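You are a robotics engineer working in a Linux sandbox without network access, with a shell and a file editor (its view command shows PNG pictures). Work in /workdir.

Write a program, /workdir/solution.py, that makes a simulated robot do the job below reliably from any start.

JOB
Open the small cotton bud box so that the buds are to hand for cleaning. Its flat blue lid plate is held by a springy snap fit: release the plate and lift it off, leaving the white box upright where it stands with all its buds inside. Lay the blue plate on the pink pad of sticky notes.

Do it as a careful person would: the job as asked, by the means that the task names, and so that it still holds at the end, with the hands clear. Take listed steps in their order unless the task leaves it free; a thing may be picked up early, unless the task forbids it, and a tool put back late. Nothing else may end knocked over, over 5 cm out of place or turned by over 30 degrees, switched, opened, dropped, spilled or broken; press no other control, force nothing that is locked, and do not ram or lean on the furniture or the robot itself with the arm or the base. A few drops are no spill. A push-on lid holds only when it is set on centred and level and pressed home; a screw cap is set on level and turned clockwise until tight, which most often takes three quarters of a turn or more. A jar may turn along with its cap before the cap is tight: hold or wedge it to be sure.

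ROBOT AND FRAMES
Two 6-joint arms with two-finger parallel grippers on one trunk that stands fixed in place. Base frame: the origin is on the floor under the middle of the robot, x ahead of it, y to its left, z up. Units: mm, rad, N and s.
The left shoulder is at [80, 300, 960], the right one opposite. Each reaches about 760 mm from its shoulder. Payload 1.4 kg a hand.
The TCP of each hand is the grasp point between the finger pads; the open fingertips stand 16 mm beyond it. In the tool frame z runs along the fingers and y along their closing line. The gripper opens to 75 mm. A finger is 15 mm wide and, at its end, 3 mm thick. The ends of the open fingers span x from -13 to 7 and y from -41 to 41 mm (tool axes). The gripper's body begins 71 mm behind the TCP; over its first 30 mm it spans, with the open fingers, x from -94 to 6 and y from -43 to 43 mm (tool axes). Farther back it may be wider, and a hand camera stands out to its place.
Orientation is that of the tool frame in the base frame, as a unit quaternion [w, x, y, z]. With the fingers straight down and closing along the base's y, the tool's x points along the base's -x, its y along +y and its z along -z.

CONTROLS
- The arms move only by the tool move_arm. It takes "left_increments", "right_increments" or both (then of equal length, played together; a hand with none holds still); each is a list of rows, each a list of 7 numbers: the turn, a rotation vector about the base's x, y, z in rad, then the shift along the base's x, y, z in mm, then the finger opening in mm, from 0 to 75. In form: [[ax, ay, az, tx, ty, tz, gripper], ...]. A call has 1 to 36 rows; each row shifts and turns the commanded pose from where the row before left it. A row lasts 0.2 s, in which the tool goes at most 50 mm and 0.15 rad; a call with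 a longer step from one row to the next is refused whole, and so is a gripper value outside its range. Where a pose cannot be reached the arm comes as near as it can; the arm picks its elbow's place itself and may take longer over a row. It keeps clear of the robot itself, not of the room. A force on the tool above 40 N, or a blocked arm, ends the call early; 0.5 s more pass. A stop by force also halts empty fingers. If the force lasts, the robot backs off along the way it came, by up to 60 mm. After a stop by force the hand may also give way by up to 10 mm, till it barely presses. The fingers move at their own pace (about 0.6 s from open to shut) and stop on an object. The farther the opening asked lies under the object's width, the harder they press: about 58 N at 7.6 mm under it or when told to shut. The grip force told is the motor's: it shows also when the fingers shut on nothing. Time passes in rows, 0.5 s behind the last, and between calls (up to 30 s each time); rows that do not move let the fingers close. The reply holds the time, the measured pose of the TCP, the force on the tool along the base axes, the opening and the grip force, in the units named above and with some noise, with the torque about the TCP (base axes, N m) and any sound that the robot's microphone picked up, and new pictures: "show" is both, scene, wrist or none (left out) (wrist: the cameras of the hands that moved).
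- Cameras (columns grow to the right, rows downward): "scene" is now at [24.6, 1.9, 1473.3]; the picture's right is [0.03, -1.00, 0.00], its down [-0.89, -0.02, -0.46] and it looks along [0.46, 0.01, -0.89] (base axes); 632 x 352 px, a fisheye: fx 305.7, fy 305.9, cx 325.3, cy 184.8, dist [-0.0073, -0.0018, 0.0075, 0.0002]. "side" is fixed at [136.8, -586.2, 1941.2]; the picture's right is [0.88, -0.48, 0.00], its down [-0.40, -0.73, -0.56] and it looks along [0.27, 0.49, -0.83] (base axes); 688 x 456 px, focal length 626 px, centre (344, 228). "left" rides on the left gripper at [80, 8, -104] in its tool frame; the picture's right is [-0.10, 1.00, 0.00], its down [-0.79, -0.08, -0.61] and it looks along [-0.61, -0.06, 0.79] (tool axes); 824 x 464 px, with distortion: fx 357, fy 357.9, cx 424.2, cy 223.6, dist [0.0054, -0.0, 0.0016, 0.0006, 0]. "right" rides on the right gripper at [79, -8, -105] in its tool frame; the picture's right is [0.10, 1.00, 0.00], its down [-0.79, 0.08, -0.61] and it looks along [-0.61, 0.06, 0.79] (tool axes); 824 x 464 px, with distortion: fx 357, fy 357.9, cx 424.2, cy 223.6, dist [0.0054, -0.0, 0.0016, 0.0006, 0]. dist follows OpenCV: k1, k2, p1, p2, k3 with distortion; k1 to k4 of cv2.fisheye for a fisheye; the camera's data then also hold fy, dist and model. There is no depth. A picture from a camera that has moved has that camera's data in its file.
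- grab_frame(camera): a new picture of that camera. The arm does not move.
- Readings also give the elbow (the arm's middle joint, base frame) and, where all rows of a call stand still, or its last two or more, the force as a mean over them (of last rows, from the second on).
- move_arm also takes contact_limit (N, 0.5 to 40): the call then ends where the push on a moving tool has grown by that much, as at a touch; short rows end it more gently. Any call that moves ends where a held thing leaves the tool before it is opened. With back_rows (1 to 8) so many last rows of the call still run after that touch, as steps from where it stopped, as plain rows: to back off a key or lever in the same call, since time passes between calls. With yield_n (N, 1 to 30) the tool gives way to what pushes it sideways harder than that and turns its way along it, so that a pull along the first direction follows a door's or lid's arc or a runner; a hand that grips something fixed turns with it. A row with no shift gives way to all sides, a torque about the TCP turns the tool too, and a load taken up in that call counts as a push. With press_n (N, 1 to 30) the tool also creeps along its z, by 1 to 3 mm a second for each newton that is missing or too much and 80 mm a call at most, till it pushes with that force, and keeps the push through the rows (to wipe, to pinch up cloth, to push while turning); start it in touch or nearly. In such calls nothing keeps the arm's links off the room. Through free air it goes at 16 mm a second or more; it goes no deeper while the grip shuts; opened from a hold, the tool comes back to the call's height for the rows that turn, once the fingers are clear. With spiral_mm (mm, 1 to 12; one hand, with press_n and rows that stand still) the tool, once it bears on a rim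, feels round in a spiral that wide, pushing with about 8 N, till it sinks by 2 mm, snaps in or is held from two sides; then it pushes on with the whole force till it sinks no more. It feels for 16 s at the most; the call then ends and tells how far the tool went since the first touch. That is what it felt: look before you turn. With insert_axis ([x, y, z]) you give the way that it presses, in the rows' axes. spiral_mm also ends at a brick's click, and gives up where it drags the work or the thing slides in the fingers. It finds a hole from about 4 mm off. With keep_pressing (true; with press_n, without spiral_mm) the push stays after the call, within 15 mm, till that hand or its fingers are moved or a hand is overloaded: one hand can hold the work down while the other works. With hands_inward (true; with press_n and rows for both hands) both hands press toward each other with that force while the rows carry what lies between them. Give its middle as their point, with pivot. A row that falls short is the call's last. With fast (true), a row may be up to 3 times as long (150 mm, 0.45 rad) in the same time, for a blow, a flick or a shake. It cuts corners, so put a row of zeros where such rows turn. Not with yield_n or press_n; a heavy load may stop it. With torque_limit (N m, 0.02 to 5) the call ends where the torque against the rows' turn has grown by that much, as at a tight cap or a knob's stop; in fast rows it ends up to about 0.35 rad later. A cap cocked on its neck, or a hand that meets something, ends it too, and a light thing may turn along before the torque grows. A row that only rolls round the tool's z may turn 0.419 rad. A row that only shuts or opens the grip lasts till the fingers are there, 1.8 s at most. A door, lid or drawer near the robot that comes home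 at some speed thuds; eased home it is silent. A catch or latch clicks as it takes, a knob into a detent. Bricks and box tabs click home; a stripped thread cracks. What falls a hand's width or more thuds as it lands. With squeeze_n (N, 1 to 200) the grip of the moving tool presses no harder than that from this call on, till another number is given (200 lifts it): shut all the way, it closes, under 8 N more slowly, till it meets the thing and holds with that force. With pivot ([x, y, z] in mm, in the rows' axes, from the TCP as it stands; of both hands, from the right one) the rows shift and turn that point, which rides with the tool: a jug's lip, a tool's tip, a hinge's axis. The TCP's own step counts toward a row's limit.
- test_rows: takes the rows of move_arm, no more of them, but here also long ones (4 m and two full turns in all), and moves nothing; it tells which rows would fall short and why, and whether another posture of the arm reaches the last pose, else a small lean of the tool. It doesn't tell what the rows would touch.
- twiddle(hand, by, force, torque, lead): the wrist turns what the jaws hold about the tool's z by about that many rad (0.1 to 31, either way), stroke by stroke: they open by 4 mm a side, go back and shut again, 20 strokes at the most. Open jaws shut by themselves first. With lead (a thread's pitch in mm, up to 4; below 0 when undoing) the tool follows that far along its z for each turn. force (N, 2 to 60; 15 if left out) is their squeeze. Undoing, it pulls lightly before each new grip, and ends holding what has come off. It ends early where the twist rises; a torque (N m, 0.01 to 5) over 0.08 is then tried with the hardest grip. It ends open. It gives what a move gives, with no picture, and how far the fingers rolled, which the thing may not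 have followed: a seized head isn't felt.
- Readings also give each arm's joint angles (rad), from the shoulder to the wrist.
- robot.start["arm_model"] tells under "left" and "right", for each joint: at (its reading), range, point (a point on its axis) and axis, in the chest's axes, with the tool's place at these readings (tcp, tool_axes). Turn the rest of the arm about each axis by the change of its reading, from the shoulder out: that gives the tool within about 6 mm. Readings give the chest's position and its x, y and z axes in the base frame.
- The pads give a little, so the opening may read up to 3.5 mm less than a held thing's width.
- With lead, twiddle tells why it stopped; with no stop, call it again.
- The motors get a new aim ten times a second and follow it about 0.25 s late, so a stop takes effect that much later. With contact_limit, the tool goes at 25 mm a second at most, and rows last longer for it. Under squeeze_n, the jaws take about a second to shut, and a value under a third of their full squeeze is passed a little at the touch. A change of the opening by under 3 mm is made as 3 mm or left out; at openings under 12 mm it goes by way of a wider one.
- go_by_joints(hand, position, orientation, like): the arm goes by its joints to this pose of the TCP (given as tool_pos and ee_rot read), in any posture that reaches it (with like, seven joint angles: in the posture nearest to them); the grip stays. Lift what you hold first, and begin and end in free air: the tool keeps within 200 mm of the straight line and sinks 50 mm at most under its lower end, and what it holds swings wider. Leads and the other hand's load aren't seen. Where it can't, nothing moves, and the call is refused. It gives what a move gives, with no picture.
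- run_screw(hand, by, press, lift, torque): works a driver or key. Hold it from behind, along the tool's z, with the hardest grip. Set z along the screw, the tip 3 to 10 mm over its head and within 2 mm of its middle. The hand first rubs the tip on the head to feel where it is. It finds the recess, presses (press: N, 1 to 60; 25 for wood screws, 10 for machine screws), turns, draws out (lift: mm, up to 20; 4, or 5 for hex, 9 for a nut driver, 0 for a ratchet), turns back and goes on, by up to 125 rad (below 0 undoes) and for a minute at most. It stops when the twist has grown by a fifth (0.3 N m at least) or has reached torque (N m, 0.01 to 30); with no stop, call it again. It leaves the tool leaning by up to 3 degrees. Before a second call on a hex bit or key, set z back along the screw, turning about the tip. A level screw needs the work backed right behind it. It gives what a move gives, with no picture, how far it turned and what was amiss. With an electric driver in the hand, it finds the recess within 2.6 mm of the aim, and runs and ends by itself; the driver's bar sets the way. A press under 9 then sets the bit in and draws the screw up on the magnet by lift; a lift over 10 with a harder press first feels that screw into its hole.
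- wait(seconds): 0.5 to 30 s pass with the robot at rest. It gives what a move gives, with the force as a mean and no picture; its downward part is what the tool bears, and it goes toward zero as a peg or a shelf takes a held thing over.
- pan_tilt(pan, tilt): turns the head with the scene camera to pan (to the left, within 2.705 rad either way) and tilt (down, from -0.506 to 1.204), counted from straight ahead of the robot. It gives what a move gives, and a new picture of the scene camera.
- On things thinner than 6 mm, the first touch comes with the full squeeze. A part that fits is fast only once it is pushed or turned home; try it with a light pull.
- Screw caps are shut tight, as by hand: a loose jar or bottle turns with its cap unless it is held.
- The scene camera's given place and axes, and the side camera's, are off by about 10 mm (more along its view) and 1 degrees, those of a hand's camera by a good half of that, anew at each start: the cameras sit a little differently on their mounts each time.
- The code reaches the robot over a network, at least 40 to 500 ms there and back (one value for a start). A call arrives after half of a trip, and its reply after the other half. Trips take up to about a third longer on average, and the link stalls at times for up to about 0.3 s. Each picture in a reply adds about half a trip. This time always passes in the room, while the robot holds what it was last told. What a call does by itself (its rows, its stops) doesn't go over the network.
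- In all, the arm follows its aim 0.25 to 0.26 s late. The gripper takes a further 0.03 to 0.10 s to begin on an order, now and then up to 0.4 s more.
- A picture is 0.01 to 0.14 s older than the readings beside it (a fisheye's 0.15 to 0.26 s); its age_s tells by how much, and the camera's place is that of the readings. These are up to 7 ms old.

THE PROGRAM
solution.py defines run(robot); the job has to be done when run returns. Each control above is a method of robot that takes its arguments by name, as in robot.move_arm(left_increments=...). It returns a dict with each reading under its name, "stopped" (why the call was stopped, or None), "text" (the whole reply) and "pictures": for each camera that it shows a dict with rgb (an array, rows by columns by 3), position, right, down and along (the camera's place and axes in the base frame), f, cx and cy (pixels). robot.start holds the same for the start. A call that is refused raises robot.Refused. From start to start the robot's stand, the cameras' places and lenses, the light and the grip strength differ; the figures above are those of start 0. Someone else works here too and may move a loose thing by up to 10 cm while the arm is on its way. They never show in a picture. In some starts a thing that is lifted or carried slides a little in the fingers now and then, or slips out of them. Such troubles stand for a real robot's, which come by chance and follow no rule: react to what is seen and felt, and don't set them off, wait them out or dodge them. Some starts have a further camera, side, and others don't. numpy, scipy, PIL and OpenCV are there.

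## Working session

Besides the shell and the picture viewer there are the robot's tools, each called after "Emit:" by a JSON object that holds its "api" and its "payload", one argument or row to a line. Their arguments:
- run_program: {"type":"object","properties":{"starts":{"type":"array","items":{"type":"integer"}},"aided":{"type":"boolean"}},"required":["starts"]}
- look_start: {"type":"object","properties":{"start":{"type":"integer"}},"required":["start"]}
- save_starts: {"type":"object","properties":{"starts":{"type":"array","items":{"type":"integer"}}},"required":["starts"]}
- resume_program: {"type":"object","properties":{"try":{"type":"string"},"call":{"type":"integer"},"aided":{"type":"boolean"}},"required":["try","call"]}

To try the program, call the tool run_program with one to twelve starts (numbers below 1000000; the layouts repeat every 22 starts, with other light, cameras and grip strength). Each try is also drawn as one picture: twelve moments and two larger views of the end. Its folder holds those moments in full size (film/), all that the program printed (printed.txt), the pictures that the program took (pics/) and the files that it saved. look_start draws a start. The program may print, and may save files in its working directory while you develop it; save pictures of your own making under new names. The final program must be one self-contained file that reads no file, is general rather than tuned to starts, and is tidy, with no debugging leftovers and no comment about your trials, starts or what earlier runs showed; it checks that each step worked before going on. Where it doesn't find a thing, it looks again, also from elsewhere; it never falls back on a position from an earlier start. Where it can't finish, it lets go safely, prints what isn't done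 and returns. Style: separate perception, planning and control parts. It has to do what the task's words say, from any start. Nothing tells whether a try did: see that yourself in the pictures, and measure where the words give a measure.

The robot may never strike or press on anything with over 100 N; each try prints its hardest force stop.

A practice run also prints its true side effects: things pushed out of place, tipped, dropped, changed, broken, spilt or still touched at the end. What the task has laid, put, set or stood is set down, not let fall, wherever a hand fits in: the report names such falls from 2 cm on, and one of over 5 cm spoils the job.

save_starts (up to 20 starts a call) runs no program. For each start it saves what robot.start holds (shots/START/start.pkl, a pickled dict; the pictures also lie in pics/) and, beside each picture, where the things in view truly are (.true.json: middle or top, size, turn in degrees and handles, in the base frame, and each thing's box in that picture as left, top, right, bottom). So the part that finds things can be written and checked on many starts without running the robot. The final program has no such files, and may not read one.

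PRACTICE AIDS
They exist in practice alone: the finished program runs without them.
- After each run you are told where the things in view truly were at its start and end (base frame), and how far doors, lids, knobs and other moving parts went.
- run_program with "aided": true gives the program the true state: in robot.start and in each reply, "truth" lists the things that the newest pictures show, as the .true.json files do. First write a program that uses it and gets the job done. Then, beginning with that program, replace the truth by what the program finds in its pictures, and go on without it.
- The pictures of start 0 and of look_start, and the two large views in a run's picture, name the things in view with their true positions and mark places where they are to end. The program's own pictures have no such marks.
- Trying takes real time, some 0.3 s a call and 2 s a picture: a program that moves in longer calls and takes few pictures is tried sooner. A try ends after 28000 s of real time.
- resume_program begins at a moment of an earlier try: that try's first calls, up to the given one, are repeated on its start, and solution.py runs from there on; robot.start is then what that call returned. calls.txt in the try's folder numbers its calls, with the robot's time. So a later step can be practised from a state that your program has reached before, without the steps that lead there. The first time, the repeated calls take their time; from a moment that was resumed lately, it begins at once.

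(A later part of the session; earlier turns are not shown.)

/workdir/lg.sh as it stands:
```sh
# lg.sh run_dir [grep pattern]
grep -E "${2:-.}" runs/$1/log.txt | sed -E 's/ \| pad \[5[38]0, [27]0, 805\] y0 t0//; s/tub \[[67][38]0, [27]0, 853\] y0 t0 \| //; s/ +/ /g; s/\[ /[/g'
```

Emit:
{"api": "run_program", "payload": {
  "starts": [0,1,2,3,4,5],
  "aided": true
}}

```text
start 0: the program ran to its end; ended at 166 s after 157 calls; force stops 0; side effects: none; picture: runs/029_start0/film.png
truly, at the start (base frame, mm): cotton bud box middle [680.0, 70.0, 921.0], turned 0.0 degrees; black USB plug middle [543.0, 243.0, 804.0], turned -59.0 degrees; black USB lead middle [568.0, 411.0, 802.0]; sticky notes middle [530.0, 70.0, 805.0], turned 0.0 degrees; second white USB plug middle [644.0, 489.0, 804.0], turned -23.0 degrees; white USB lead middle [524.0, 605.0, 809.0]; toner tub lid middle [680.0, 70.0, 907.0], turned 0.0 degrees; cotton bud box lid middle [680.0, 70.0, 932.0], turned 0.0 degrees; beige toner tub middle [680.0, 70.0, 853.0], turned 0.0 degrees; inspection lamp middle [600.0, 623.0, 955.0], turned 20.0 degrees; second black USB plug middle [786.0, 334.0, 804.0], turned -42.0 degrees; dark grey laptop middle [564.0, 280.0, 521.0], turned -90.0 degrees; black laptop lid middle [568.0, 242.0, 510.0], turned to -0.0 degrees (shut 0.0, open 135.0); black laptop middle [568.0, 242.0, 497.0], turned -91.0 degrees
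truly, at the end (base frame, mm): cotton bud box middle [681.0, 72.0, 921.0], turned 2.0 degrees; cotton bud middle [681.0, 95.0, 916.0], turned 2.0 degrees; cotton bud middle [680.0, 86.0, 916.0], turned 1.0 degrees; cotton bud middle [680.0, 76.0, 916.0], turned 0.0 degrees; cotton bud middle [682.0, 68.0, 916.0], turned 2.0 degrees; toner tub lid middle [680.0, 70.0, 907.0], turned 0.0 degrees; cotton bud middle [681.0, 59.0, 916.0], turned 1.0 degrees; black USB plug middle [543.0, 243.0, 804.0], turned -59.0 degrees; cotton bud box lid middle [536.0, 76.0, 812.0], turned -5.0 degrees; beige toner tub middle [680.0, 70.0, 853.0], turned 0.0 degrees; sticky notes middle [537.0, 75.0, 805.0], turned -5.0 degrees; black USB lead middle [568.0, 411.0, 802.0]; second black USB plug middle [786.0, 334.0, 804.0], turned -42.0 degrees; pen pot middle [860.0, 250.0, 849.0], turned 0.0 degrees; second white USB plug middle [644.0, 489.0, 804.0], turned -23.0 degrees; inspection lamp middle [600.0, 623.0, 955.0], turned 20.0 degrees
truly, parts that move: black laptop lid turns from 0 (shut) to 135 (open) degrees: -0 at the start, -0 to -0 on the way, -0 at the end
Setback: the plate does not lie on the pad.
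Done: the box is open and its plate lies on the pad.

start 1: the program ran to its end; ended at 133 s after 126 calls; force stops 0; side effects: none; picture: runs/029_start1/film.png
truly, at the start (base frame, mm): cotton bud box middle [730.0, 20.0, 921.0], turned 0.0 degrees; black USB plug middle [593.0, 193.0, 804.0], turned -59.0 degrees; black USB lead middle [618.0, 361.0, 802.0]; inspection lamp switch middle [580.0, 540.0, 822.0], turned to 0.0 degrees (shut 0.0, open 14.0); white USB lead middle [574.0, 555.0, 809.0]; second white USB plug middle [694.0, 439.0, 804.0], turned -23.0 degrees; sticky notes middle [580.0, 20.0, 805.0], turned 0.0 degrees; inspection lamp middle [650.0, 573.0, 955.0], turned 20.0 degrees; dark grey laptop lid middle [715.0, 229.0, 627.0], turned to 92.0 degrees (shut 0.0, open 135.0); dark grey laptop middle [614.0, 230.0, 521.0], turned -90.0 degrees; toner tub lid middle [730.0, 20.0, 907.0], turned 0.0 degrees; cotton bud box lid middle [730.0, 20.0, 932.0], turned 0.0 degrees; beige toner tub middle [730.0, 20.0, 853.0], turned 0.0 degrees; second black USB plug middle [836.0, 284.0, 804.0], turned -42.0 degrees
truly, at the end (base frame, mm): cotton bud box middle [730.0, 24.0, 921.0], turned 0.0 degrees; black USB plug middle [593.0, 193.0, 804.0], turned -59.0 degrees; cotton bud middle [731.0, 47.0, 916.0], turned 1.0 degrees; cotton bud middle [730.0, 38.0, 916.0], turned 0.0 degrees; cotton bud middle [729.0, 28.0, 916.0], turned -1.0 degrees; black USB lead middle [618.0, 361.0, 802.0]; cotton bud middle [731.0, 20.0, 916.0], turned 1.0 degrees; toner tub lid middle [729.0, 20.0, 907.0], turned 0.0 degrees; cotton bud middle [730.0, 11.0, 916.0], turned 0.0 degrees; cotton bud box lid middle [583.0, 30.0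, 812.0], turned -2.0 degrees; sticky notes middle [579.0, 21.0, 805.0], turned 1.0 degrees; beige toner tub middle [729.0, 20.0, 853.0], turned 0.0 degrees; second white USB plug middle [694.0, 439.0, 804.0], turned -23.0 degrees; inspection lamp middle [650.0, 573.0, 955.0], turned 20.0 degrees; second black USB plug middle [836.0, 284.0, 804.0], turned -42.0 degrees; inspection lamp switch middle [580.0, 540.0, 822.0], turned to 0.0 degrees (shut 0.0, open 14.0)
truly, parts that move: inspection lamp switch turns from 0 (shut) to 14 (open) degrees: 0 at the start, 0 to 0 on the way, 0 at the end; dark grey laptop lid turns from 0 (shut) to 135 (open) degrees: 92 at the start, 92 to 92 on the way, 92 at the end; black laptop lid turns from 0 (shut) to 135 (open) degrees: -0 at the start, -0 to -0 on the way, -0 at the end
Done: the box is open and its plate lies on the pad.

start 2: the program ran to its end; ended at 185 s after 156 calls; force stops 0; side effects: none; picture: runs/029_start2/film.png
truly, at the start (base frame, mm): cotton bud box middle [680.0, 20.0, 921.0], turned 0.0 degrees; black USB plug middle [543.0, 193.0, 804.0], turned -59.0 degrees; black USB lead middle [568.0, 361.0, 802.0]; inspection lamp switch middle [530.0, 540.0, 822.0], turned to 0.0 degrees (shut 0.0, open 14.0); second white USB plug middle [644.0, 439.0, 804.0], turned -23.0 degrees; white USB lead middle [524.0, 555.0, 809.0]; sticky notes middle [530.0, 20.0, 805.0], turned 0.0 degrees; inspection lamp middle [600.0, 573.0, 955.0], turned 20.0 degrees; second black USB plug middle [786.0, 284.0, 804.0], turned -42.0 degrees; toner tub lid middle [680.0, 20.0, 907.0], turned 0.0 degrees; beige toner tub middle [680.0, 20.0, 853.0], turned 0.0 degrees; cotton bud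 box lid middle [680.0, 20.0, 932.0], turned 0.0 degrees; dark grey laptop middle [564.0, 230.0, 521.0], turned -90.0 degrees; black laptop lid middle [568.0, 192.0, 510.0], turned to -0.0 degrees (shut 0.0, open 135.0); black laptop middle [568.0, 192.0, 497.0], turned -91.0 degrees
truly, at the end (base frame, mm): cotton bud box middle [682.0, 20.0, 921.0], turned 1.0 degrees; black USB plug middle [543.0, 193.0, 804.0], turned -59.0 degrees; toner tub lid middle [680.0, 20.0, 907.0], turned 0.0 degrees; black USB lead middle [568.0, 361.0, 802.0]; beige toner tub middle [680.0, 20.0, 853.0], turned 0.0 degrees; cotton bud box lid middle [538.0, 18.0, 812.0], turned -3.0 degrees; sticky notes middle [548.0, 15.0, 805.0], turned 5.0 degrees; second white USB plug middle [644.0, 439.0, 804.0], turned -23.0 degrees; second black USB plug middle [786.0, 284.0, 804.0], turned -42.0 degrees; pen pot middle [860.0, 200.0, 849.0], turned 0.0 degrees; inspection lamp middle [600.0, 573.0, 955.0], turned 20.0 degrees; white USB lead middle [524.0, 555.0, 809.0]
truly, parts that move: inspection lamp switch turns from 0 (shut) to 14 (open) degrees: 0 at the start, 0 to 0 on the way, 0 at the end; black laptop lid turns from 0 (shut) to 135 (open) degrees: -0 at the start, -0 to -0 on the way, -0 at the end; dark grey laptop lid turns from 0 (shut) to 135 (open) degrees: 92 at the start, 92 to 92 on the way, 92 at the end
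Setback: the plate does not lie on the pad.
Setback: the left hand's camera does not find the pink pad.
Not done: the plate is off, but not on the pad.

start 3: the program ran to its end; ended at 160 s after 118 calls; force stops 0; side effects: none; picture: runs/029_start3/film.png
truly, at the start (base frame, mm): cotton bud box middle [680.0, 70.0, 921.0], turned 0.0 degrees; black USB plug middle [543.0, 243.0, 804.0], turned -59.0 degrees; black USB lead middle [568.0, 411.0, 802.0]; sticky notes middle [530.0, 70.0, 805.0], turned 0.0 degrees; second white USB plug middle [644.0, 489.0, 804.0], turned -23.0 degrees; inspection lamp switch middle [530.0, 590.0, 822.0], turned to 0.0 degrees (shut 0.0, open 14.0); white USB lead middle [524.0, 605.0, 809.0]; toner tub lid middle [680.0, 70.0, 907.0], turned 0.0 degrees; cotton bud box lid middle [680.0, 70.0, 932.0], turned 0.0 degrees; beige toner tub middle [680.0, 70.0, 853.0], turned 0.0 degrees; inspection lamp middle [600.0, 623.0, 955.0], turned 20.0 degrees; second black USB plug middle [786.0, 334.0, 804.0], turned -42.0 degrees; dark grey laptop middle [564.0, 280.0, 521.0], turned -90.0 degrees; black laptop lid middle [568.0, 242.0, 510.0], turned to -0.0 degrees (shut 0.0, open 135.0); black laptop middle [568.0, 242.0, 497.0], turned -91.0 degrees
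truly, at the end (base frame, mm): cotton bud box middle [683.0, 71.0, 921.0], turned 1.0 degrees; cotton bud box lid middle [683.0, 72.0, 931.0], turned 0.0 degrees; toner tub lid middle [679.0, 72.0, 907.0], turned 0.0 degrees; black USB plug middle [543.0, 243.0, 804.0], turned -59.0 degrees; beige toner tub middle [679.0, 72.0, 853.0], turned 0.0 degrees; sticky notes middle [530.0, 70.0, 805.0], turned 0.0 degrees; black USB lead middle [568.0, 411.0, 802.0]; second black USB plug middle [786.0, 334.0, 804.0], turned -42.0 degrees; pen pot middle [860.0, 250.0, 849.0], turned 0.0 degrees; second white USB plug middle [644.0, 489.0, 804.0], turned -23.0 degrees; inspection lamp middle [600.0, 623.0, 955.0], turned 20.0 degrees; inspection lamp switch middle [530.0, 590.0, 822.0], turned to 0.0 degrees (shut 0.0, open 14.0)
truly, parts that move: inspection lamp switch turns from 0 (shut) to 14 (open) degrees: 0 at the start, 0 to 0 on the way, 0 at the end; black laptop lid turns from 0 (shut) to 135 (open) degrees: -0 at the start, -0 to -0 on the way, -0 at the end
Setback: the plate has snapped in again.
Setback: the plate has snapped in again.
Not done: the box is still shut.

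start 4: the program ran to its end; ended at 183 s after 161 calls; force stops 0; side effects: none; picture: runs/029_start4/film.png
truly, at the start (base frame, mm): cotton bud box middle [730.0, 20.0, 921.0], turned 0.0 degrees; black USB plug middle [593.0, 193.0, 804.0], turned -59.0 degrees; black USB lead middle [618.0, 361.0, 802.0]; inspection lamp switch middle [580.0, 540.0, 822.0], turned to 0.0 degrees (shut 0.0, open 14.0); white USB lead middle [574.0, 555.0, 809.0]; second white USB plug middle [694.0, 439.0, 804.0], turned -23.0 degrees; sticky notes middle [580.0, 20.0, 805.0], turned 0.0 degrees; inspection lamp middle [650.0, 573.0, 955.0], turned 20.0 degrees; dark grey laptop lid middle [715.0, 229.0, 627.0], turned to 92.0 degrees (shut 0.0, open 135.0); dark grey laptop middle [614.0, 230.0, 521.0], turned -90.0 degrees; toner tub lid middle [730.0, 20.0, 907.0], turned 0.0 degrees; beige toner tub middle [730.0, 20.0, 853.0], turned 0.0 degrees; cotton bud box lid middle [730.0, 20.0, 932.0], turned 0.0 degrees; second black USB plug middle [836.0, 284.0, 804.0], turned -42.0 degrees; black laptop lid middle [618.0, 192.0, 510.0], turned to -0.0 degrees (shut 0.0, open 135.0)
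truly, at the end (base frame, mm): cotton bud box middle [731.0, 19.0, 921.0], turned 0.0 degrees; black USB plug middle [593.0, 193.0, 804.0], turned -59.0 degrees; black USB lead middle [618.0, 361.0, 802.0]; cotton bud middle [730.0, 24.0, 916.0], turned -2.0 degrees; cotton bud middle [732.0, 15.0, 916.0], turned 0.0 degrees; toner tub lid middle [730.0, 20.0, 907.0], turned 0.0 degrees; cotton bud middle [731.0, 6.0, 916.0], turned -1.0 degrees; cotton bud middle [730.0, -3.0, 916.0], turned -2.0 degrees; cotton bud box lid middle [584.0, 14.0, 812.0], turned 1.0 degrees; sticky notes middle [582.0, 22.0, 805.0], turned -2.0 degrees; beige toner tub middle [730.0, 20.0, 853.0], turned 0.0 degrees; second white USB plug middle [694.0, 439.0, 804.0], turned -23.0 degrees; second black USB plug middle [836.0, 284.0, 804.0], turned -42.0 degrees; inspection lamp middle [650.0, 573.0, 955.0], turned 20.0 degrees; pen pot middle [910.0, 200.0, 849.0], turned 0.0 degrees; white USB lead middle [574.0, 555.0, 809.0]
truly, parts that move: inspection lamp switch turns from 0 (shut) to 14 (open) degrees: 0 at the start, 0 to 0 on the way, 0 at the end; dark grey laptop lid turns from 0 (shut) to 135 (open) degrees: 92 at the start, 92 to 92 on the way, 92 at the end; black laptop lid turns from 0 (shut) to 135 (open) degrees: -0 at the start, -0 to -0 on the way, -0 at the end
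Setback: the fingers cannot be centred on the plate.
Done: the box is open and its plate lies on the pad.

start 5: the program ran to its end; ended at 219 s after 172 calls; force stops 0; side effects: none; picture: runs/029_start5/film.png
truly, at the start (base frame, mm): cotton bud box middle [680.0, 20.0, 921.0], turned 0.0 degrees; black USB plug middle [543.0, 193.0, 804.0], turned -59.0 degrees; black USB lead middle [568.0, 361.0, 802.0]; inspection lamp switch middle [530.0, 540.0, 822.0], turned to 0.0 degrees (shut 0.0, open 14.0); second white USB plug middle [644.0, 439.0, 804.0], turned -23.0 degrees; white USB lead middle [524.0, 555.0, 809.0]; sticky notes middle [530.0, 20.0, 805.0], turned 0.0 degrees; inspection lamp middle [600.0, 573.0, 955.0], turned 20.0 degrees; second black USB plug middle [786.0, 284.0, 804.0], turned -42.0 degrees; toner tub lid middle [680.0, 20.0, 907.0], turned 0.0 degrees; cotton bud box lid middle [680.0, 20.0, 932.0], turned 0.0 degrees; beige toner tub middle [680.0, 20.0, 853.0], turned 0.0 degrees; dark grey laptop middle [564.0, 230.0, 521.0], turned -90.0 degrees; black laptop lid middle [568.0, 192.0, 510.0], turned to -0.0 degrees (shut 0.0, open 135.0); black laptop middle [568.0, 192.0, 497.0], turned -91.0 degrees
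truly, at the end (base frame, mm): cotton bud box middle [685.0, 19.0, 921.0], turned 0.0 degrees; black USB plug middle [543.0, 193.0, 804.0], turned -59.0 degrees; cotton bud middle [684.0, 34.0, 916.0], turned 0.0 degrees; cotton bud middle [683.0, 25.0, 916.0], turned 0.0 degrees; cotton bud middle [686.0, 17.0, 916.0], turned 2.0 degrees; toner tub lid middle [680.0, 20.0, 907.0], turned 0.0 degrees; cotton bud middle [685.0, 7.0, 916.0], turned 0.0 degrees; black USB lead middle [568.0, 361.0, 802.0]; cotton bud middle [684.0, -2.0, 916.0], turned -1.0 degrees; cotton bud box lid middle [531.0, 21.0, 812.0], turned 0.0 degrees; beige toner tub middle [680.0, 20.0, 853.0], turned 0.0 degrees; sticky notes middle [530.0, 21.0, 805.0], turned 0.0 degrees; second white USB plug middle [644.0, 439.0, 804.0], turned -23.0 degrees; second black USB plug middle [786.0, 284.0, 804.0], turned -42.0 degrees; inspection lamp middle [600.0, 573.0, 955.0], turned 20.0 degrees; pen pot middle [860.0, 200.0, 849.0], turned 0.0 degrees
truly, parts that move: inspection lamp switch turns from 0 (shut) to 14 (open) degrees: 0 at the start, 0 to 0 on the way, 0 at the end; black laptop lid turns from 0 (shut) to 135 (open) degrees: -0 at the start, -0 to -0 on the way, -0 at the end
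Setback: the plate has snapped in again.
Done: the box is open and its plate lies on the pad.
```

```bash
cd /workdir; sh lg.sh 029_start0 | cut -c1-200; 
```

```text
 shift [-5.7 1.4 -6.2]
 shift [-11.7 -4.7 5.3]
== raise_arms #6 t9 
== withdraw #6 t9 
 grip left 75.0 -> 75.0 g0.1 #7 t10 tip [573.3 225.6 1064. ] box [680, 70, 921] y0 t0 | lid [680, 70, 932] y0 t0
== withdraw #8 t10 
 spot blue plate [658.1 80.9 975.3] [0. 0. -0.6]
 spot pink pad [527.6 82.7 834.3] [0. 0. 0.5]
 grip left 75.0 -> 75.0 g0.1 #15 t16 tip [573.3 225.3 1063.9] box [680, 70, 921] y0 t0 | lid [680, 70, 932] y0 t0
 grip right 0 -> 0.0 g42.3 #17 t17 tip [574. -225.8 1061.8] box [680, 70, 921] y0 t0 | lid [680, 70, 932] y0 t0
 locate blue plate #20 t21 [686.3 67.6 920.3] [0.2 2.7 0.8] moved [28.4 -13. -55.1]
 -> [692.6 67.2 927.1] skew right [-0.2 -2.7 0. ]
 pry angles [2. 54. 78.]
 locate blue plate #22 t23 [692.1 64.4 929.2] [-0.1 -0.1 0.4] moved [-0.5 -2.7 2.1]
 -> [692. 64.6 929.1] skew right [-0.1 -2.5 0. ]
 pry angles [2. 54. 78.]
== sight_with_prier #23 t24 
 locate blue plate #25 t27 [687.1 60.9 942. ] [-4.8 -1.2 1. ] moved [-4.9 -3.6 12.9]
 -> [685.6 66.5 938.3] skew left [4.8 1.3 0.1]
 locate blue plate #27 t28 [684.4 68. 942.9] [-0. -0.1 0.7] moved [-1.2 1.5 4.7]
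 -> [684.4 68.1 942.8] skew left [4.8 1.3 0. ]
 edge #29 t31 moved [-5.9 0.7 4. ] roll -0.2 tip [-66.4 -1.8 -3.3] [10.3 -0.2 0.7]
 edge #32 t35 moved [-0.2 -0.3 0.1] roll -0.6 tip [-49.3 1. -19.9] [8.9 0.4 0.3]
 slide [6.8 0. -4.6] -> [635.7 67.1 924.4]
 edge #34 t36 moved [-0.1 0.5 0.1] roll -0.7 tip [-42.4 -1. -22.6] [8.7 0.3 0.2]
 grip left 58.0 -> 65.7 g15.1 #35 t38 tip [636.2 67.1 924.4] box [680, 69, 921] y1 t0 | lid [680, 69, 932] y1 t0
 grip left 55.0 -> 65.1 g55.0 #37 t40 tip [636.6 67.1 924.5] box [680, 69, 921] y1 t0 | lid [680, 69, 932] y1 t0
 edge #39 t40 moved [3.4 -1.4 2. ] roll -0.2 tip [-44.9 0.3 -24.5] [8.8 -0.1 0. ]
== grip_walls #39 t40 box [680, 69, 921] y1 t0 | lid [680, 69, 932] y1 t0
 bear right tip [691.1 31.3 913.8] cmd [-2.3 4.8 3.2] [0.2 -0.1 0.8] 
 bear left tip [635.1 62.5 923.4] cmd [-14.9 -5.1 -42.3] [4. 6.4 -2.6] 
 bear right tip [690.6 32.1 913.2] cmd [-6.4 10.8 4.3] [0.3 -0.3 1.6] 
== brace #46 t50 box [681, 70, 921] y1 t1 | lid [681, 69, 932] y1 t1
 grip right 5 -> 6.0 g0.1 #48 t51 tip [690.5 32.7 919.8] box [681, 71, 921] y1 t1 | lid [681, 71, 932] y1 t1
 grip right 9 -> 9.9 g0.1 #50 t52 tip [690.7 32.4 918.5] box [681, 71, 921] y1 t1 | lid [681, 71, 932] y1 t1
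 heard: pop
 grip right 13 -> 12.9 g0.1 #52 t53 tip [690.6 32.5 920. ] box [681, 71, 921] y1 t1 | lid [681, 72, 932] y1 t0
 grip right 17 -> 16.8 g0.0 #54 t54 tip [689.5 35.1 922.8] box [681, 71, 921] y1 t1 | lid [681, 72, 936] y1 t4
 grip right 21 -> 20.7 g0.0 #56 t55 tip [689.3 35.3 924.7] box [681, 71, 921] y1 t1 | lid [681, 72, 937] y1 t9
 bear right tip [689.3 35.1 925.7] cmd [-4.4 5.9 -0.3] [0.1 -0.1 1.1] 
 bear left tip [636.2 66.3 925.5] cmd [-0.3 -2.2 -1.1] [0.1 0.3 -0.4] 
 bear right tip [690.2 34. 924.9] cmd [-0.8 0.3 0.7] [0. -0.1 0.2] 
== ease #60 t59 box [681, 71, 921] y1 t1 | lid [681, 72, 937] y1 t8
== pry #61 t59 box [681, 71, 921] y1 t1 | lid [681, 73, 938] y1 t8
 grip left 75.0 -> 75.0 g0.1 #63 t61 tip [636. 66.1 925.4] box [681, 72, 921] y1 t0 | lid [681, 73, 937] y1 t9
== release #65 t62 box [681, 72, 921] y1 t0 | lid [680, 73, 937] y1 t9
 edge #68 t65 moved [-1.8 3.8 4.3] roll -8.9 tip [-63.4 -5.9 20.7] [15.8 2.6 9.4]
 edge #71 t69 moved [0.2 0.9 -0.5] roll -9.1 tip [-40.8 -1.5 8.6] [15.5 0. 0.2]
 edge #74 t73 moved [-0.6 -0.2 0.1] roll -8.8 tip [-40.3 -0.5 5.2] [15.8 -0.3 -0.3]
 slide [10.3 -1.6 -11.1] -> [650. 69. 947.7]
 grip left 58.0 -> 67.7 g9.2 #76 t77 tip [650.9 69.3 949.7] box [681, 72, 921] y2 t0 | lid [682, 72, 937] y2 t10
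 edge #79 t79 moved [1.1 -1.5 -0.1] roll -9.2 tip [-29.5 -0.2 -3.3] [15.2 -0.2 -0. ]
 plug True 0.35 0.37 0.38 0.33 0.36 0.47 0.54 0.57 0.62
== withdraw #83 t88 
== take_from_box #84 t91 box [681, 72, 921] y2 t0 | lid [539, 77, 956] y1 t16
 locate pink pad #87 t93 [529.4 65.7 817. ] [0.1 0.5 1.3] moved [1.7 -17. -17.3]
 -> [530.3 65.5 817.7] skew left [4.7 0.8 0.1]
 locate pink pad #89 t94 [529.1 62.2 817.9] [-0.2 0.1 1. ] moved [-1.3 -3.3 0.2]
 -> [529.2 62.5 818. ] skew left [4.9 0.7 0.1]
== find_pad #89 t94 box [681, 72, 921] y2 t0 | lid [480, 70, 873] y0 t38
 slide [1.3 -0.7 -10.2] -> [511. 60.7 859.3]
 slide [-7.4 1.3 -17.3] -> [508.7 60.8 845.5]
 slide [-8.4 1.2 -15.8] -> [502. 60.9 830. ]
 slide [-2.8 1.1 -12.9] -> [500.2 61.9 819.6]
 grip left 75.0 -> 75.0 g0.0 #97 t106 tip [500.9 61.3 820.1] box [681, 72, 921] y2 t0 | lid [533, 71, 812] y0 t0 | pad [536, 75, 805] y-4 t0
== lay #99 t108 box [681, 72, 921] y2 t0 | lid [533, 71, 812] y0 t0 | pad [536, 75, 805] y-4 t0
 locate blue plate #102 t109 [533.7 64.2 822.9] [0. -0.8 0.6] moved [4.5 1.6 0.4]
 -> [532.6 64.1 821.8] skew left [4.9 1.5 0. ]
 padfront False 0.61 0.56 -0.34 -0.29 -0.21 -0.07 -0.07 -0.06 -0.03
 !! check: the plate does not lie on the pad
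== withdraw #103 t109 
 grip left 75.0 -> 75.0 g0.1 #104 t110 tip [453.1 62.7 895.9] box [681, 72, 921] y2 t0 | lid [533, 71, 812] y0 t0 | pad [536, 75, 805] y-4 t0
== withdraw #108 t117 
 spot blue plate [507.3 78.2 869.3] [0. 0. 1.3]
 grip left 75.0 -> 75.0 g0.1 #112 t120 tip [573.4 228.6 1073.7] box [681, 72, 921] y2 t0 | lid [533, 71, 812] y0 t0 | pad [536, 75, 805] y-4 t0
 locate blue plate #115 t123 None
 locate blue plate #117 t124 None
 locate blue plate #119 t126 None
 locate blue plate #121 t127 None
 locate blue plate #123 t129 [531.6 67.1 819.1] [-0. 1.7 1.3] moved [24. -11.6 -50.2]
 -> [536.6 67.3 823.8] skew left [4.9 -0.2 0.1]
 locate blue plate #125 t131 [535.8 66.5 823.4] [0.1 -1.5 0.9] moved [-0.7 -0.8 -0.4]
 -> [533.6 66.3 821.5] skew left [4.8 1.4 0. ]
 locate blue plate #128 t135 [534.7 65.3 821.3] [0.2 -0.1 0.9] moved [1.1 -1.1 -0.2]
 slide [11.3 0.3 -21.6] -> [505.3 64.1 818.8]
 grip left 58.0 -> 67.3 g9.2 #130 t140 tip [507.6 63.1 819.2] box [681, 72, 921] y2 t0 | lid [534, 70, 813] y0 t0 | pad [537, 74, 805] y-4 t0
== take_from_desk #132 t142 box [681, 72, 921] y2 t0 | lid [533, 71, 845] y0 t1 | pad [537, 74, 805] y-4 t0
 locate pink pad #135 t144 [535.6 66.5 817.2] [-0.1 0.8 -3.2] moved [6.5 3.9 -0.9]
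 -> [536.6 66.6 818.3] skew left [4.9 0.6 0.1]
 locate pink pad #137 t145 [537.9 69.1 818.5] [0.2 0. -3.1] moved [1.2 2.5 0.2]
 -> [538. 68.8 818.6] skew left [4.7 0.6 0.1]
== find_pad #137 t145 box [681, 72, 921] y2 t0 | lid [486, 75, 888] y-5 t2 | pad [537, 74, 805] y-4 t0
 slide [-0.9 0.4 -12.7] -> [508.1 70.9 821.2]
 slide [-0. -0.4 -0.2] -> [508.1 70.9 821.2]
 slide [-0.1 -0.4 -1.9] -> [508.7 70.2 820.1]
 slide [-0.7 0.2 -2.5] -> [510. 69.3 819.1]
 grip left 75.0 -> 75.0 g0.1 #145 t155 tip [510. 69. 819.1] box [681, 72, 921] y2 t0 | lid [537, 76, 812] y-5 t0 | pad [537, 75, 805] y-5 t0
== lay #147 t157 box [681, 72, 921] y2 t0 | lid [536, 76, 812] y-5 t0 | pad [537, 75, 805] y-5 t0
 locate blue plate #150 t158 [538.4 68.7 822.8] [-0. -1. -4.] moved [0.5 -0.1 -0.3]
 -> [537.1 68.8 821.6] skew left [4.8 1.5 0. ]
 padfront True 0.61 0.61 0.53 0.29 -0.28 -0.30 -0.33 -0.11 -0.08
== check #151 t158 box [681, 72, 921] y2 t0 | lid [536, 76, 812] y-5 t0 | pad [537, 75, 805] y-5 t0
== withdraw #152 t158 
 grip left 75.0 -> 75.0 g0.0 #153 t160 tip [466.4 71. 901.2] box [681, 72, 921] y2 t0 | lid [536, 76, 812] y-5 t0 | pad [537, 75, 805] y-5 t0
== withdraw #157 t166 
```

```bash
cd /workdir; sh lg.sh 029_start3 'edge|grip|heard|==|!!' | cut -c1-200; 
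```

```text
== raise_arms #6 t10 
== withdraw #6 t10 
 grip left 75.0 -> 74.9 g0.1 #7 t11 tip [572.9 226.6 1064. ] box [680, 70, 921] y0 t0 | lid [680, 70, 932] y0 t0
== withdraw #8 t11 
 grip left 75.0 -> 74.9 g0.1 #15 t20 tip [572.7 226.4 1063.4] box [680, 70, 921] y0 t0 | lid [680, 70, 932] y0 t0
 grip right 0 -> 0.0 g38.9 #17 t21 tip [573.2 -227.2 1064.1] box [680, 70, 921] y0 t0 | lid [680, 70, 932] y0 t0
== sight_with_prier #23 t30 
 edge #29 t38 moved [-7.8 -5.2 2.5] roll -1.6 tip [-65.6 5.4 0.2] [9.7 0.2 1.6]
 edge #32 t42 moved [1.6 2. 0.4] roll -2.2 tip [-53.4 -2.2 -21.2] [8.9 0.3 0.5]
 edge #35 t47 moved [0.3 0.2 0.6] roll -2.2 tip [-50.6 -0.4 -21.8] [9. 0. 0.]
 edge #37 t49 moved [-0.4 0.1 -0.4] roll -2.6 tip [-42.1 0. -22. ] [8.7 0.1 0.4]
 heard: pop
 grip left 58.0 -> 65.7 g13.7 #38 t52 tip [639.2 66.8 919.5] box [681, 69, 921] y0 t0 | lid [681, 70, 931] y0 t0
 grip left 55.0 -> 65.4 g52.7 #40 t54 tip [639.5 66.6 919.6] box [681, 69, 921] y0 t0 | lid [681, 70, 931] y-1 t0
 edge #42 t54 moved [3.8 -1.4 1.8] roll -3.0 tip [-44.7 1.2 -23.8] [8.7 0. 0.8]
== grip_walls #42 t54 box [681, 69, 921] y0 t0 | lid [681, 70, 931] y-1 t0
 heard: snap
 grip left 75.0 -> 74.9 g0.1 #44 t56 tip [639.6 66.2 919.8] tub [680, 71, 853] y0 t0 | box [681, 70, 921] y0 t0 | lid [681, 70, 931] y-1 t0
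== release #46 t59 tub [679, 71, 853] y0 t0 | box [680, 70, 921] y0 t0 | lid [681, 71, 931] y-1 t0
 edge #49 t61 moved [-2.8 2.5 -0.9] roll -1.0 tip [-63.2 -1.4 24.8] [16. -0.4 -1.8]
 edge #52 t65 moved [0.3 -0.3 -0.9] roll -1.4 tip [-41.5 -0.3 6.2] [16.3 0.1 0.1]
 grip left 58.0 -> 67.6 g14.4 #54 t70 tip [652.3 69.3 937.3] tub [679, 71, 853] y0 t0 | box [682, 71, 921] y1 t0 | lid [682, 72, 931] y0 t0
 !! take_from_box: the plate has snapped in again
== withdraw #58 t78 
 grip left 75.0 -> 74.5 g0.1 #59 t79 tip [652.6 69.3 937.3] tub [679, 71, 853] y0 t0 | box [682, 71, 921] y1 t0 | lid [682, 72, 931] y0 t0
== withdraw #63 t86 
 grip left 75.0 -> 74.5 g0.0 #70 t93 tip [570.7 227.4 1073.6] tub [679, 71, 853] y0 t0 | box [681, 72, 921] y0 t0 | lid [682, 72, 931] y-1 t0
 grip right 0 -> 0.0 g38.5 #72 t95 tip [574.4 -227.6 1074.6] tub [679, 71, 853] y0 t0 | box [681, 72, 921] y0 t0 | lid [682, 72, 931] y-1 t0
== sight_with_prier #78 t104 
 edge #84 t112 moved [-7.5 -5.8 2.2] roll -1.9 tip [-65.5 7.1 -0.5] [10.2 0.4 1.6]
 edge #87 t116 moved [1.2 2.6 0.3] roll -2.4 tip [-53. -3.1 -22.1] [9.1 0. 0.6]
 edge #90 t120 moved [0.3 -0.3 0.5] roll -2.5 tip [-51.1 -0.5 -21.8] [8.8 -0. 0.1]
 edge #92 t123 moved [-0.1 0. -0.3] roll -2.7 tip [-42.2 -0.7 -21.3] [8.5 -0.2 -0.1]
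 grip left 58.0 -> 65.7 g14.8 #93 t125 tip [640.4 68.3 920.1] tub [680, 71, 853] y0 t0 | box [682, 72, 921] y1 t0 | lid [682, 72, 931] y0 t0
 heard: pop
 grip left 55.0 -> 65.4 g52.3 #95 t127 tip [640.4 68.5 919.9] tub [680, 71, 853] y0 t0 | box [682, 72, 921] y1 t0 | lid [682, 72, 931] y-1 t0
 edge #97 t127 moved [3.9 -1.9 2.2] roll -2.5 tip [-45.7 0.8 -23.8] [8.6 -0.4 0. ]
== grip_walls #97 t127 tub [680, 71, 853] y0 t0 | box [682, 72, 921] y1 t0 | lid [682, 72, 931] y-1 t0
 heard: snap
 grip left 75.0 -> 74.9 g0.1 #99 t130 tip [640.5 68.5 919.9] tub [679, 71, 853] y0 t0 | box [682, 72, 921] y1 t0 | lid [682, 72, 931] y0 t0
== release #101 t132 tub [679, 72, 853] y0 t0 | box [682, 72, 921] y1 t0 | lid [682, 72, 931] y0 t0
 edge #104 t135 moved [-2.6 1.2 -1.2] roll -0.9 tip [-64.7 -1.2 29.3] [16. -0.7 -1.7]
 edge #107 t139 moved [-0.2 -0.1 -0.8] roll -1.1 tip [-41.4 -0.5 7. ] [15.7 -0.2 0.1]
 grip left 58.0 -> 67.6 g9.4 #109 t144 tip [655. 68.2 936.7] tub [679, 72, 853] y0 t0 | box [683, 71, 921] y2 t0 | lid [683, 71, 931] y1 t0
 !! take_from_box: the plate has snapped in again
== withdraw #113 t152 
 grip left 75.0 -> 74.9 g0.1 #114 t153 tip [655.3 68.4 936.7] tub [679, 72, 853] y0 t0 | box [683, 71, 921] y2 t0 | lid [684, 71, 931] y1 t0
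== withdraw #118 t160 
```

```bash
cd /workdir; for s in 1 2; do echo ---- $s; sh lg.sh 029_start$s 'edge|grip|heard|==|!!|plug|padfront|pink|slide|angles' | grep -v -E 'withdraw|grip left 75.0 .* 10[0-9][0-9]' | cut -c1-170; done
```

```text
---- 1
== raise_arms #6 t9 
 spot pink pad [587.6 2.9 804.4] [0. 0. -0.]
 grip right 0 -> 0.0 g43.6 #17 t17 tip [574.9 -226.3 1063.6] box [730, 20, 921] y0 t0 | lid [730, 20, 932] y0 t0
 pry angles [2. 46. 74.]
 pry angles [2. 46. 74.]
== sight_with_prier #23 t24 
 edge #29 t32 moved [-3.1 -7.7 -0.7] roll -1.0 tip [-69. 8.5 0.9] [10.4 0.2 0.9]
 edge #32 t35 moved [1.8 2.3 0. ] roll -1.3 tip [-53.9 -3.5 -22.2] [9.1 -0.1 0.3]
 edge #35 t39 moved [-0.7 0.2 0.2] roll -1.7 tip [-48.8 0.6 -22.1] [9. -0. 0.7]
 slide [6.3 0.2 -2.4] -> [699.9 21.6 899.5]
 edge #37 t40 moved [-0.2 -0.1 0.1] roll -1.7 tip [-42.4 0.6 -23.6] [9. -0.1 0.7]
 grip left 58.0 -> 65.5 g14.5 #38 t42 tip [699.9 21.8 899.6] tub [729, 20, 853] y0 t0 | box [730, 20, 921] y0 t0 | lid [730, 20, 932] y0 t0
 grip left 55.0 -> 65.0 g53.3 #40 t44 tip [700. 21.8 899.6] tub [729, 20, 853] y0 t0 | box [730, 20, 921] y0 t0 | lid [730, 20, 932] y0 t0
 edge #42 t44 moved [2.8 -0.3 1.7] roll -1.6 tip [-45.1 1.2 -25.2] [9. 0. 0.6]
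== grip_walls #42 t44 tub [729, 20, 853] y0 t0 | box [730, 20, 921] y0 t0 | lid [730, 20, 932] y0 t0
== brace #49 t54 tub [729, 20, 853] y0 t0 | box [730, 21, 921] y0 t1 | lid [730, 21, 932] y0 t1
 grip right 5 -> 6.1 g0.0 #51 t55 tip [739.1 -13.9 920.5] tub [729, 20, 853] y0 t0 | box [730, 22, 921] y0 t1 | lid [730, 22, 932] y0 t1
 heard: pop
 grip right 9 -> 9.9 g0.2 #53 t56 tip [738.3 -11.2 927.2] tub [729, 20, 853] y0 t0 | box [730, 23, 921] y0 t1 | lid [731, 22, 935] y1 t3
 grip right 13 -> 12.8 g0.0 #55 t57 tip [738.3 -11.2 925. ] tub [729, 20, 853] y0 t0 | box [730, 23, 921] y0 t1 | lid [736, 23, 935] y3 t3
 grip right 17 -> 16.8 g0.1 #57 t58 tip [738.2 -10.6 926.8] tub [729, 20, 853] y0 t0 | box [730, 23, 921] y0 t1 | lid [735, 23, 937] y1 t6
== ease #61 t62 tub [729, 20, 853] y0 t0 | box [730, 23, 921] y0 t1 | lid [735, 24, 937] y1 t6
== pry #62 t62 tub [729, 20, 853] y0 t0 | box [730, 23, 921] y0 t1 | lid [735, 24, 937] y1 t6
 grip left 75.0 -> 75.1 g0.0 #64 t63 tip [699.9 22. 900.5] tub [729, 20, 853] y0 t0 | box [730, 23, 921] y0 t0 | lid [735, 24, 936] y1 t7
== release #66 t65 tub [729, 20, 853] y0 t0 | box [730, 23, 921] y0 t0 | lid [735, 24, 937] y1 t7
 edge #69 t67 moved [1.8 5.2 2.9] roll -7.3 tip [-67.9 -6.6 18.3] [16.3 1.5 6.2]
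 edge #72 t71 moved [0.5 -0.6 -0.7] roll -7.5 tip [-42.4 -1.1 4.9] [15.8 0.2 0.1]
 edge #75 t75 moved [-0.1 0.3 -0.1] roll -7.6 tip [-40.3 0.2 5.8] [15.8 0. 0.2]
 slide [10.3 -1.2 -11.7] -> [717. 26.2 921.9]
 grip left 58.0 -> 67.3 g15.0 #77 t79 tip [718.1 26. 921.9] tub [729, 20, 853] y0 t0 | box [730, 24, 921] y0 t0 | lid [736, 25, 937] y1 t7
 edge #80 t82 moved [-0.1 -0.3 -0.4] roll -8.2 tip [-28.9 0. -4.7] [15.8 0.3 0.7]
 plug True 0.40 0.35 0.35 0.34 0.36 0.42 0.49 0.48 0.53
== take_from_box #85 t94 tub [729, 20, 853] y0 t0 | box [730, 24, 921] y0 t0 | lid [598, 20, 957] y1 t7
 locate pink pad #88 t95 None
 locate pink pad #90 t97 None
 locate pink pad #92 t98 None
 locate pink pad #94 t100 None
 locate pink pad #96 t102 [585.3 34. 806.4] [0.7 0.1 2.4] moved [-2.4 31.1 2. ]
 locate pink pad #98 t103 None
 locate pink pad #100 t104 None
 locate pink pad #102 t106 None
 locate pink pad #104 t108 None
 locate pink pad #106 t109 [586.5 32.8 806.7] [0. -0.1 2.3] moved [0.9 0.2 0.3]
== find_pad #106 t109 tub [729, 20, 853] y0 t0 | box [730, 24, 921] y0 t0 | lid [471, 22, 912] y-1 t36
 slide [-1.3 1. -15.1] -> [566.8 30.7 841.9]
 slide [-6.1 1. -11.4] -> [569.3 29.2 837.5]
 slide [-11.9 2.3 -19.3] -> [562.6 30.1 821. ]
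 slide [-6.2 1.3 -15.4] -> [558.7 31. 811.7]
 grip left 75.0 -> 75.1 g0.1 #114 t122 tip [553.4 34.6 806.2] tub [729, 20, 853] y0 t0 | box [730, 24, 921] y0 t0 | lid [583, 29, 812] y0 t0 | pad [579, 21, 805] y1 t0
== lay #116 t124 tub [729, 20, 853] y0 t0 | box [730, 24, 921] y0 t0 | lid [583, 30, 812] y-2 t0 | pad [579, 21, 805] y1 t0
 padfront True 0.57 0.58 0.52 0.01 -0.24 -0.26 -0.29 -0.31 -0.06
== check #120 t126 tub [729, 20, 853] y0 t0 | box [730, 24, 921] y0 t0 | lid [583, 30, 812] y-2 t0 | pad [579, 21, 805] y1 t0
 grip left 75.0 -> 75.1 g0.0 #122 t127 tip [509.6 29.7 884. ] tub [729, 20, 853] y0 t0 | box [730, 24, 921] y0 t0 | lid [583, 30, 812] y-2 t0 | pad [579, 21, 805] y1 t0
---- 2
== raise_arms #6 t9 
 spot pink pad [549.2 21.2 797.1] [0. 0. -0.7]
 grip right 0 -> 0.0 g41.9 #17 t18 tip [574.3 -225.5 1063.4] box [680, 20, 921] y0 t0 | lid [680, 20, 932] y0 t0
 pry angles [2. 54. 78.]
 pry angles [2. 54. 78.]
== sight_with_prier #23 t26 
 edge #29 t34 moved [-9.9 2.2 5. ] roll -0.1 tip [-61.1 -1.9 -5.3] [10.2 0.1 0.4]
 edge #32 t37 moved [0. 0.4 0.4] roll -0.2 tip [-51. -0.6 -21.8] [9.1 0.1 0.1]
 slide [8.5 0.1 -2.7] -> [629.6 15. 931.5]
 edge #34 t39 moved [0.1 -0.1 0.1] roll -0.3 tip [-43.1 -1.1 -24.2] [9.1 0.1 0.1]
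 grip left 58.0 -> 65.5 g14.5 #35 t42 tip [630. 14.4 931.8] box [680, 19, 921] y1 t0 | lid [680, 19, 932] y1 t0
 grip left 55.0 -> 65.0 g52.3 #37 t43 tip [630.1 14.4 931.8] box [681, 19, 921] y1 t0 | lid [681, 19, 932] y1 t0
 edge #39 t43 moved [3.7 -2.4 2. ] roll 0.5 tip [-46.3 0.4 -26. ] [8.9 -0.4 -0.8]
== grip_walls #39 t43 box [681, 19, 921] y1 t0 | lid [681, 19, 932] y1 t0
== brace #46 t54 box [681, 19, 921] y1 t0 | lid [681, 19, 932] y1 t0
 grip right 5 -> 6.0 g0.0 #48 t55 tip [684.8 -7.2 926.1] box [681, 20, 921] y1 t0 | lid [681, 20, 932] y1 t0
 grip right 9 -> 9.9 g0.0 #50 t56 tip [684.8 -7.4 926.1] box [681, 20, 921] y1 t0 | lid [681, 20, 932] y1 t0
 grip right 13 -> 12.5 g0.1 #52 t58 tip [684.9 -7.6 926.9] box [681, 20, 921] y2 t0 | lid [681, 20, 932] y2 t0
 heard: pop
 grip right 17 -> 16.4 g0.1 #54 t59 tip [684.5 -6.1 929.4] box [681, 20, 921] y2 t1 | lid [682, 19, 936] y4 t3
 grip right 21 -> 20.5 g0.0 #56 t60 tip [684. -5.3 931.6] box [681, 20, 921] y1 t1 | lid [681, 21, 937] y1 t7
 grip right 25 -> 25.5 g0.0 #58 t62 tip [683.5 -5.2 934.2] box [681, 20, 921] y1 t1 | lid [681, 21, 939] y1 t12
== ease #62 t66 box [681, 20, 921] y2 t1 | lid [681, 21, 939] y1 t12
== pry #63 t66 box [681, 20, 921] y2 t1 | lid [681, 21, 939] y1 t12
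 grip left 75.0 -> 74.9 g0.0 #65 t68 tip [628.9 12.6 932.7] box [681, 20, 921] y2 t0 | lid [681, 22, 939] y1 t13
== release #67 t70 box [680, 20, 921] y2 t0 | lid [681, 22, 939] y1 t13
 edge #70 t72 moved [-0.5 3.6 5.1] roll -12.9 tip [-65.3 -8.4 19.1] [15.5 3.6 13.8]
 edge #73 t77 moved [0.4 0.5 0.6] roll -12.3 tip [-41.5 0. 4.9] [16. 0.2 -0.7]
 slide [11.5 -2.2 -10.7] -> [645.9 16.5 957.8]
 grip left 58.0 -> 67.6 g9.0 #75 t81 tip [647.6 16.4 958.8] box [682, 20, 921] y1 t0 | lid [683, 21, 940] y0 t12
 edge #78 t84 moved [0.1 -0.4 0.5] roll -11.4 tip [-28.8 -0.3 -5.3] [15.8 -0.5 -1.5]
 plug True 0.39 0.32 0.34 0.45 0.50 0.54 0.56 0.54 0.57
== take_from_box #83 t97 box [682, 20, 921] y1 t0 | lid [541, 27, 970] y0 t8
 locate pink pad #86 t99 None
 locate pink pad #88 t101 [527.7 7.5 823.6] [-0.1 0.4 0.3] moved [-21.4 -14. 26.4]
 locate pink pad #90 t102 [527.8 7.7 823.6] [-0. 0.1 0.4] moved [-0.6 -0. -0.5]
== find_pad #90 t102 box [682, 20, 921] y1 t0 | lid [480, 21, 877] y-1 t34
 slide [2.5 -2.1 -7.1] -> [507.7 8.1 862.7]
 slide [-5.4 -0.6 -15.1] -> [509.1 5.3 853.9]
 slide [-10.1 2.2 -18.5] -> [501.8 5.6 837.8]
 slide [-3.9 1.9 -15. ] -> [499. 6.2 823.7]
 grip left 75.0 -> 74.6 g0.1 #98 t115 tip [497.8 6.9 821.6] box [682, 20, 921] y1 t0 | lid [534, 19, 812] y-1 t0 | pad [541, 16, 805] y3 t0
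== lay #100 t117 box [682, 20, 921] y1 t0 | lid [534, 19, 812] y-2 t0 | pad [541, 16, 805] y3 t0
 padfront False 0.52 0.03 -0.17 -0.06 -0.06 -0.05 -0.05 -0.06 -0.01
 !! check: the plate does not lie on the pad
 grip left 75.0 -> 74.6 g0.0 #105 t120 tip [453.1 6.3 904.6] box [682, 20, 921] y1 t0 | lid [534, 19, 812] y-2 t0 | pad [541, 16, 805] y3 t0
 slide [9.8 -0.1 -21.6] -> [507.3 7.8 823.5]
 grip left 58.0 -> 67.3 g9.5 #126 t149 tip [508.6 6.2 823.6] box [682, 20, 921] y1 t0 | lid [540, 16, 813] y-3 t1 | pad [544, 16, 805] y5 t0
== take_from_desk #128 t152 box [682, 20, 921] y1 t0 | lid [538, 17, 847] y-3 t1 | pad [544, 16, 805] y5 t0
 locate pink pad #131 t154 [540.9 3.5 823.2] [-0.1 0.6 5.4] moved [13. -4.4 -0.5]
 locate pink pad #133 t155 None
 locate pink pad #135 t157 None
 locate pink pad #137 t158 None
 locate pink pad #139 t160 None
 locate pink pad #141 t162 None
 !! find_pad: the left hand's camera does not find the pink pad
 slide [0.9 -0.5 -9.1] -> [501.1 5.6 823.5]
 slide [-3.1 1.9 -7.4] -> [503.6 4.8 822.9]
 slide [-5.6 2.7 -8.5] -> [504.9 4.3 822.7]
 slide [-7. 3.2 -9.9] -> [505.1 3.7 821.4]
 grip left 75.0 -> 74.9 g0.0 #148 t174 tip [502.1 6.2 815.1] box [682, 20, 921] y1 t0 | lid [538, 16, 812] y0 t0 | pad [548, 15, 805] y5 t0
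== lay #150 t177 box [682, 20, 921] y1 t0 | lid [538, 18, 812] y-3 t0 | pad [548, 15, 805] y5 t0
 grip left 75.0 -> 74.9 g0.1 #152 t178 tip [482. 8.1 834.6] box [682, 20, 921] y1 t0 | lid [538, 18, 812] y-3 t0 | pad [548, 15, 805] y5 t0
```

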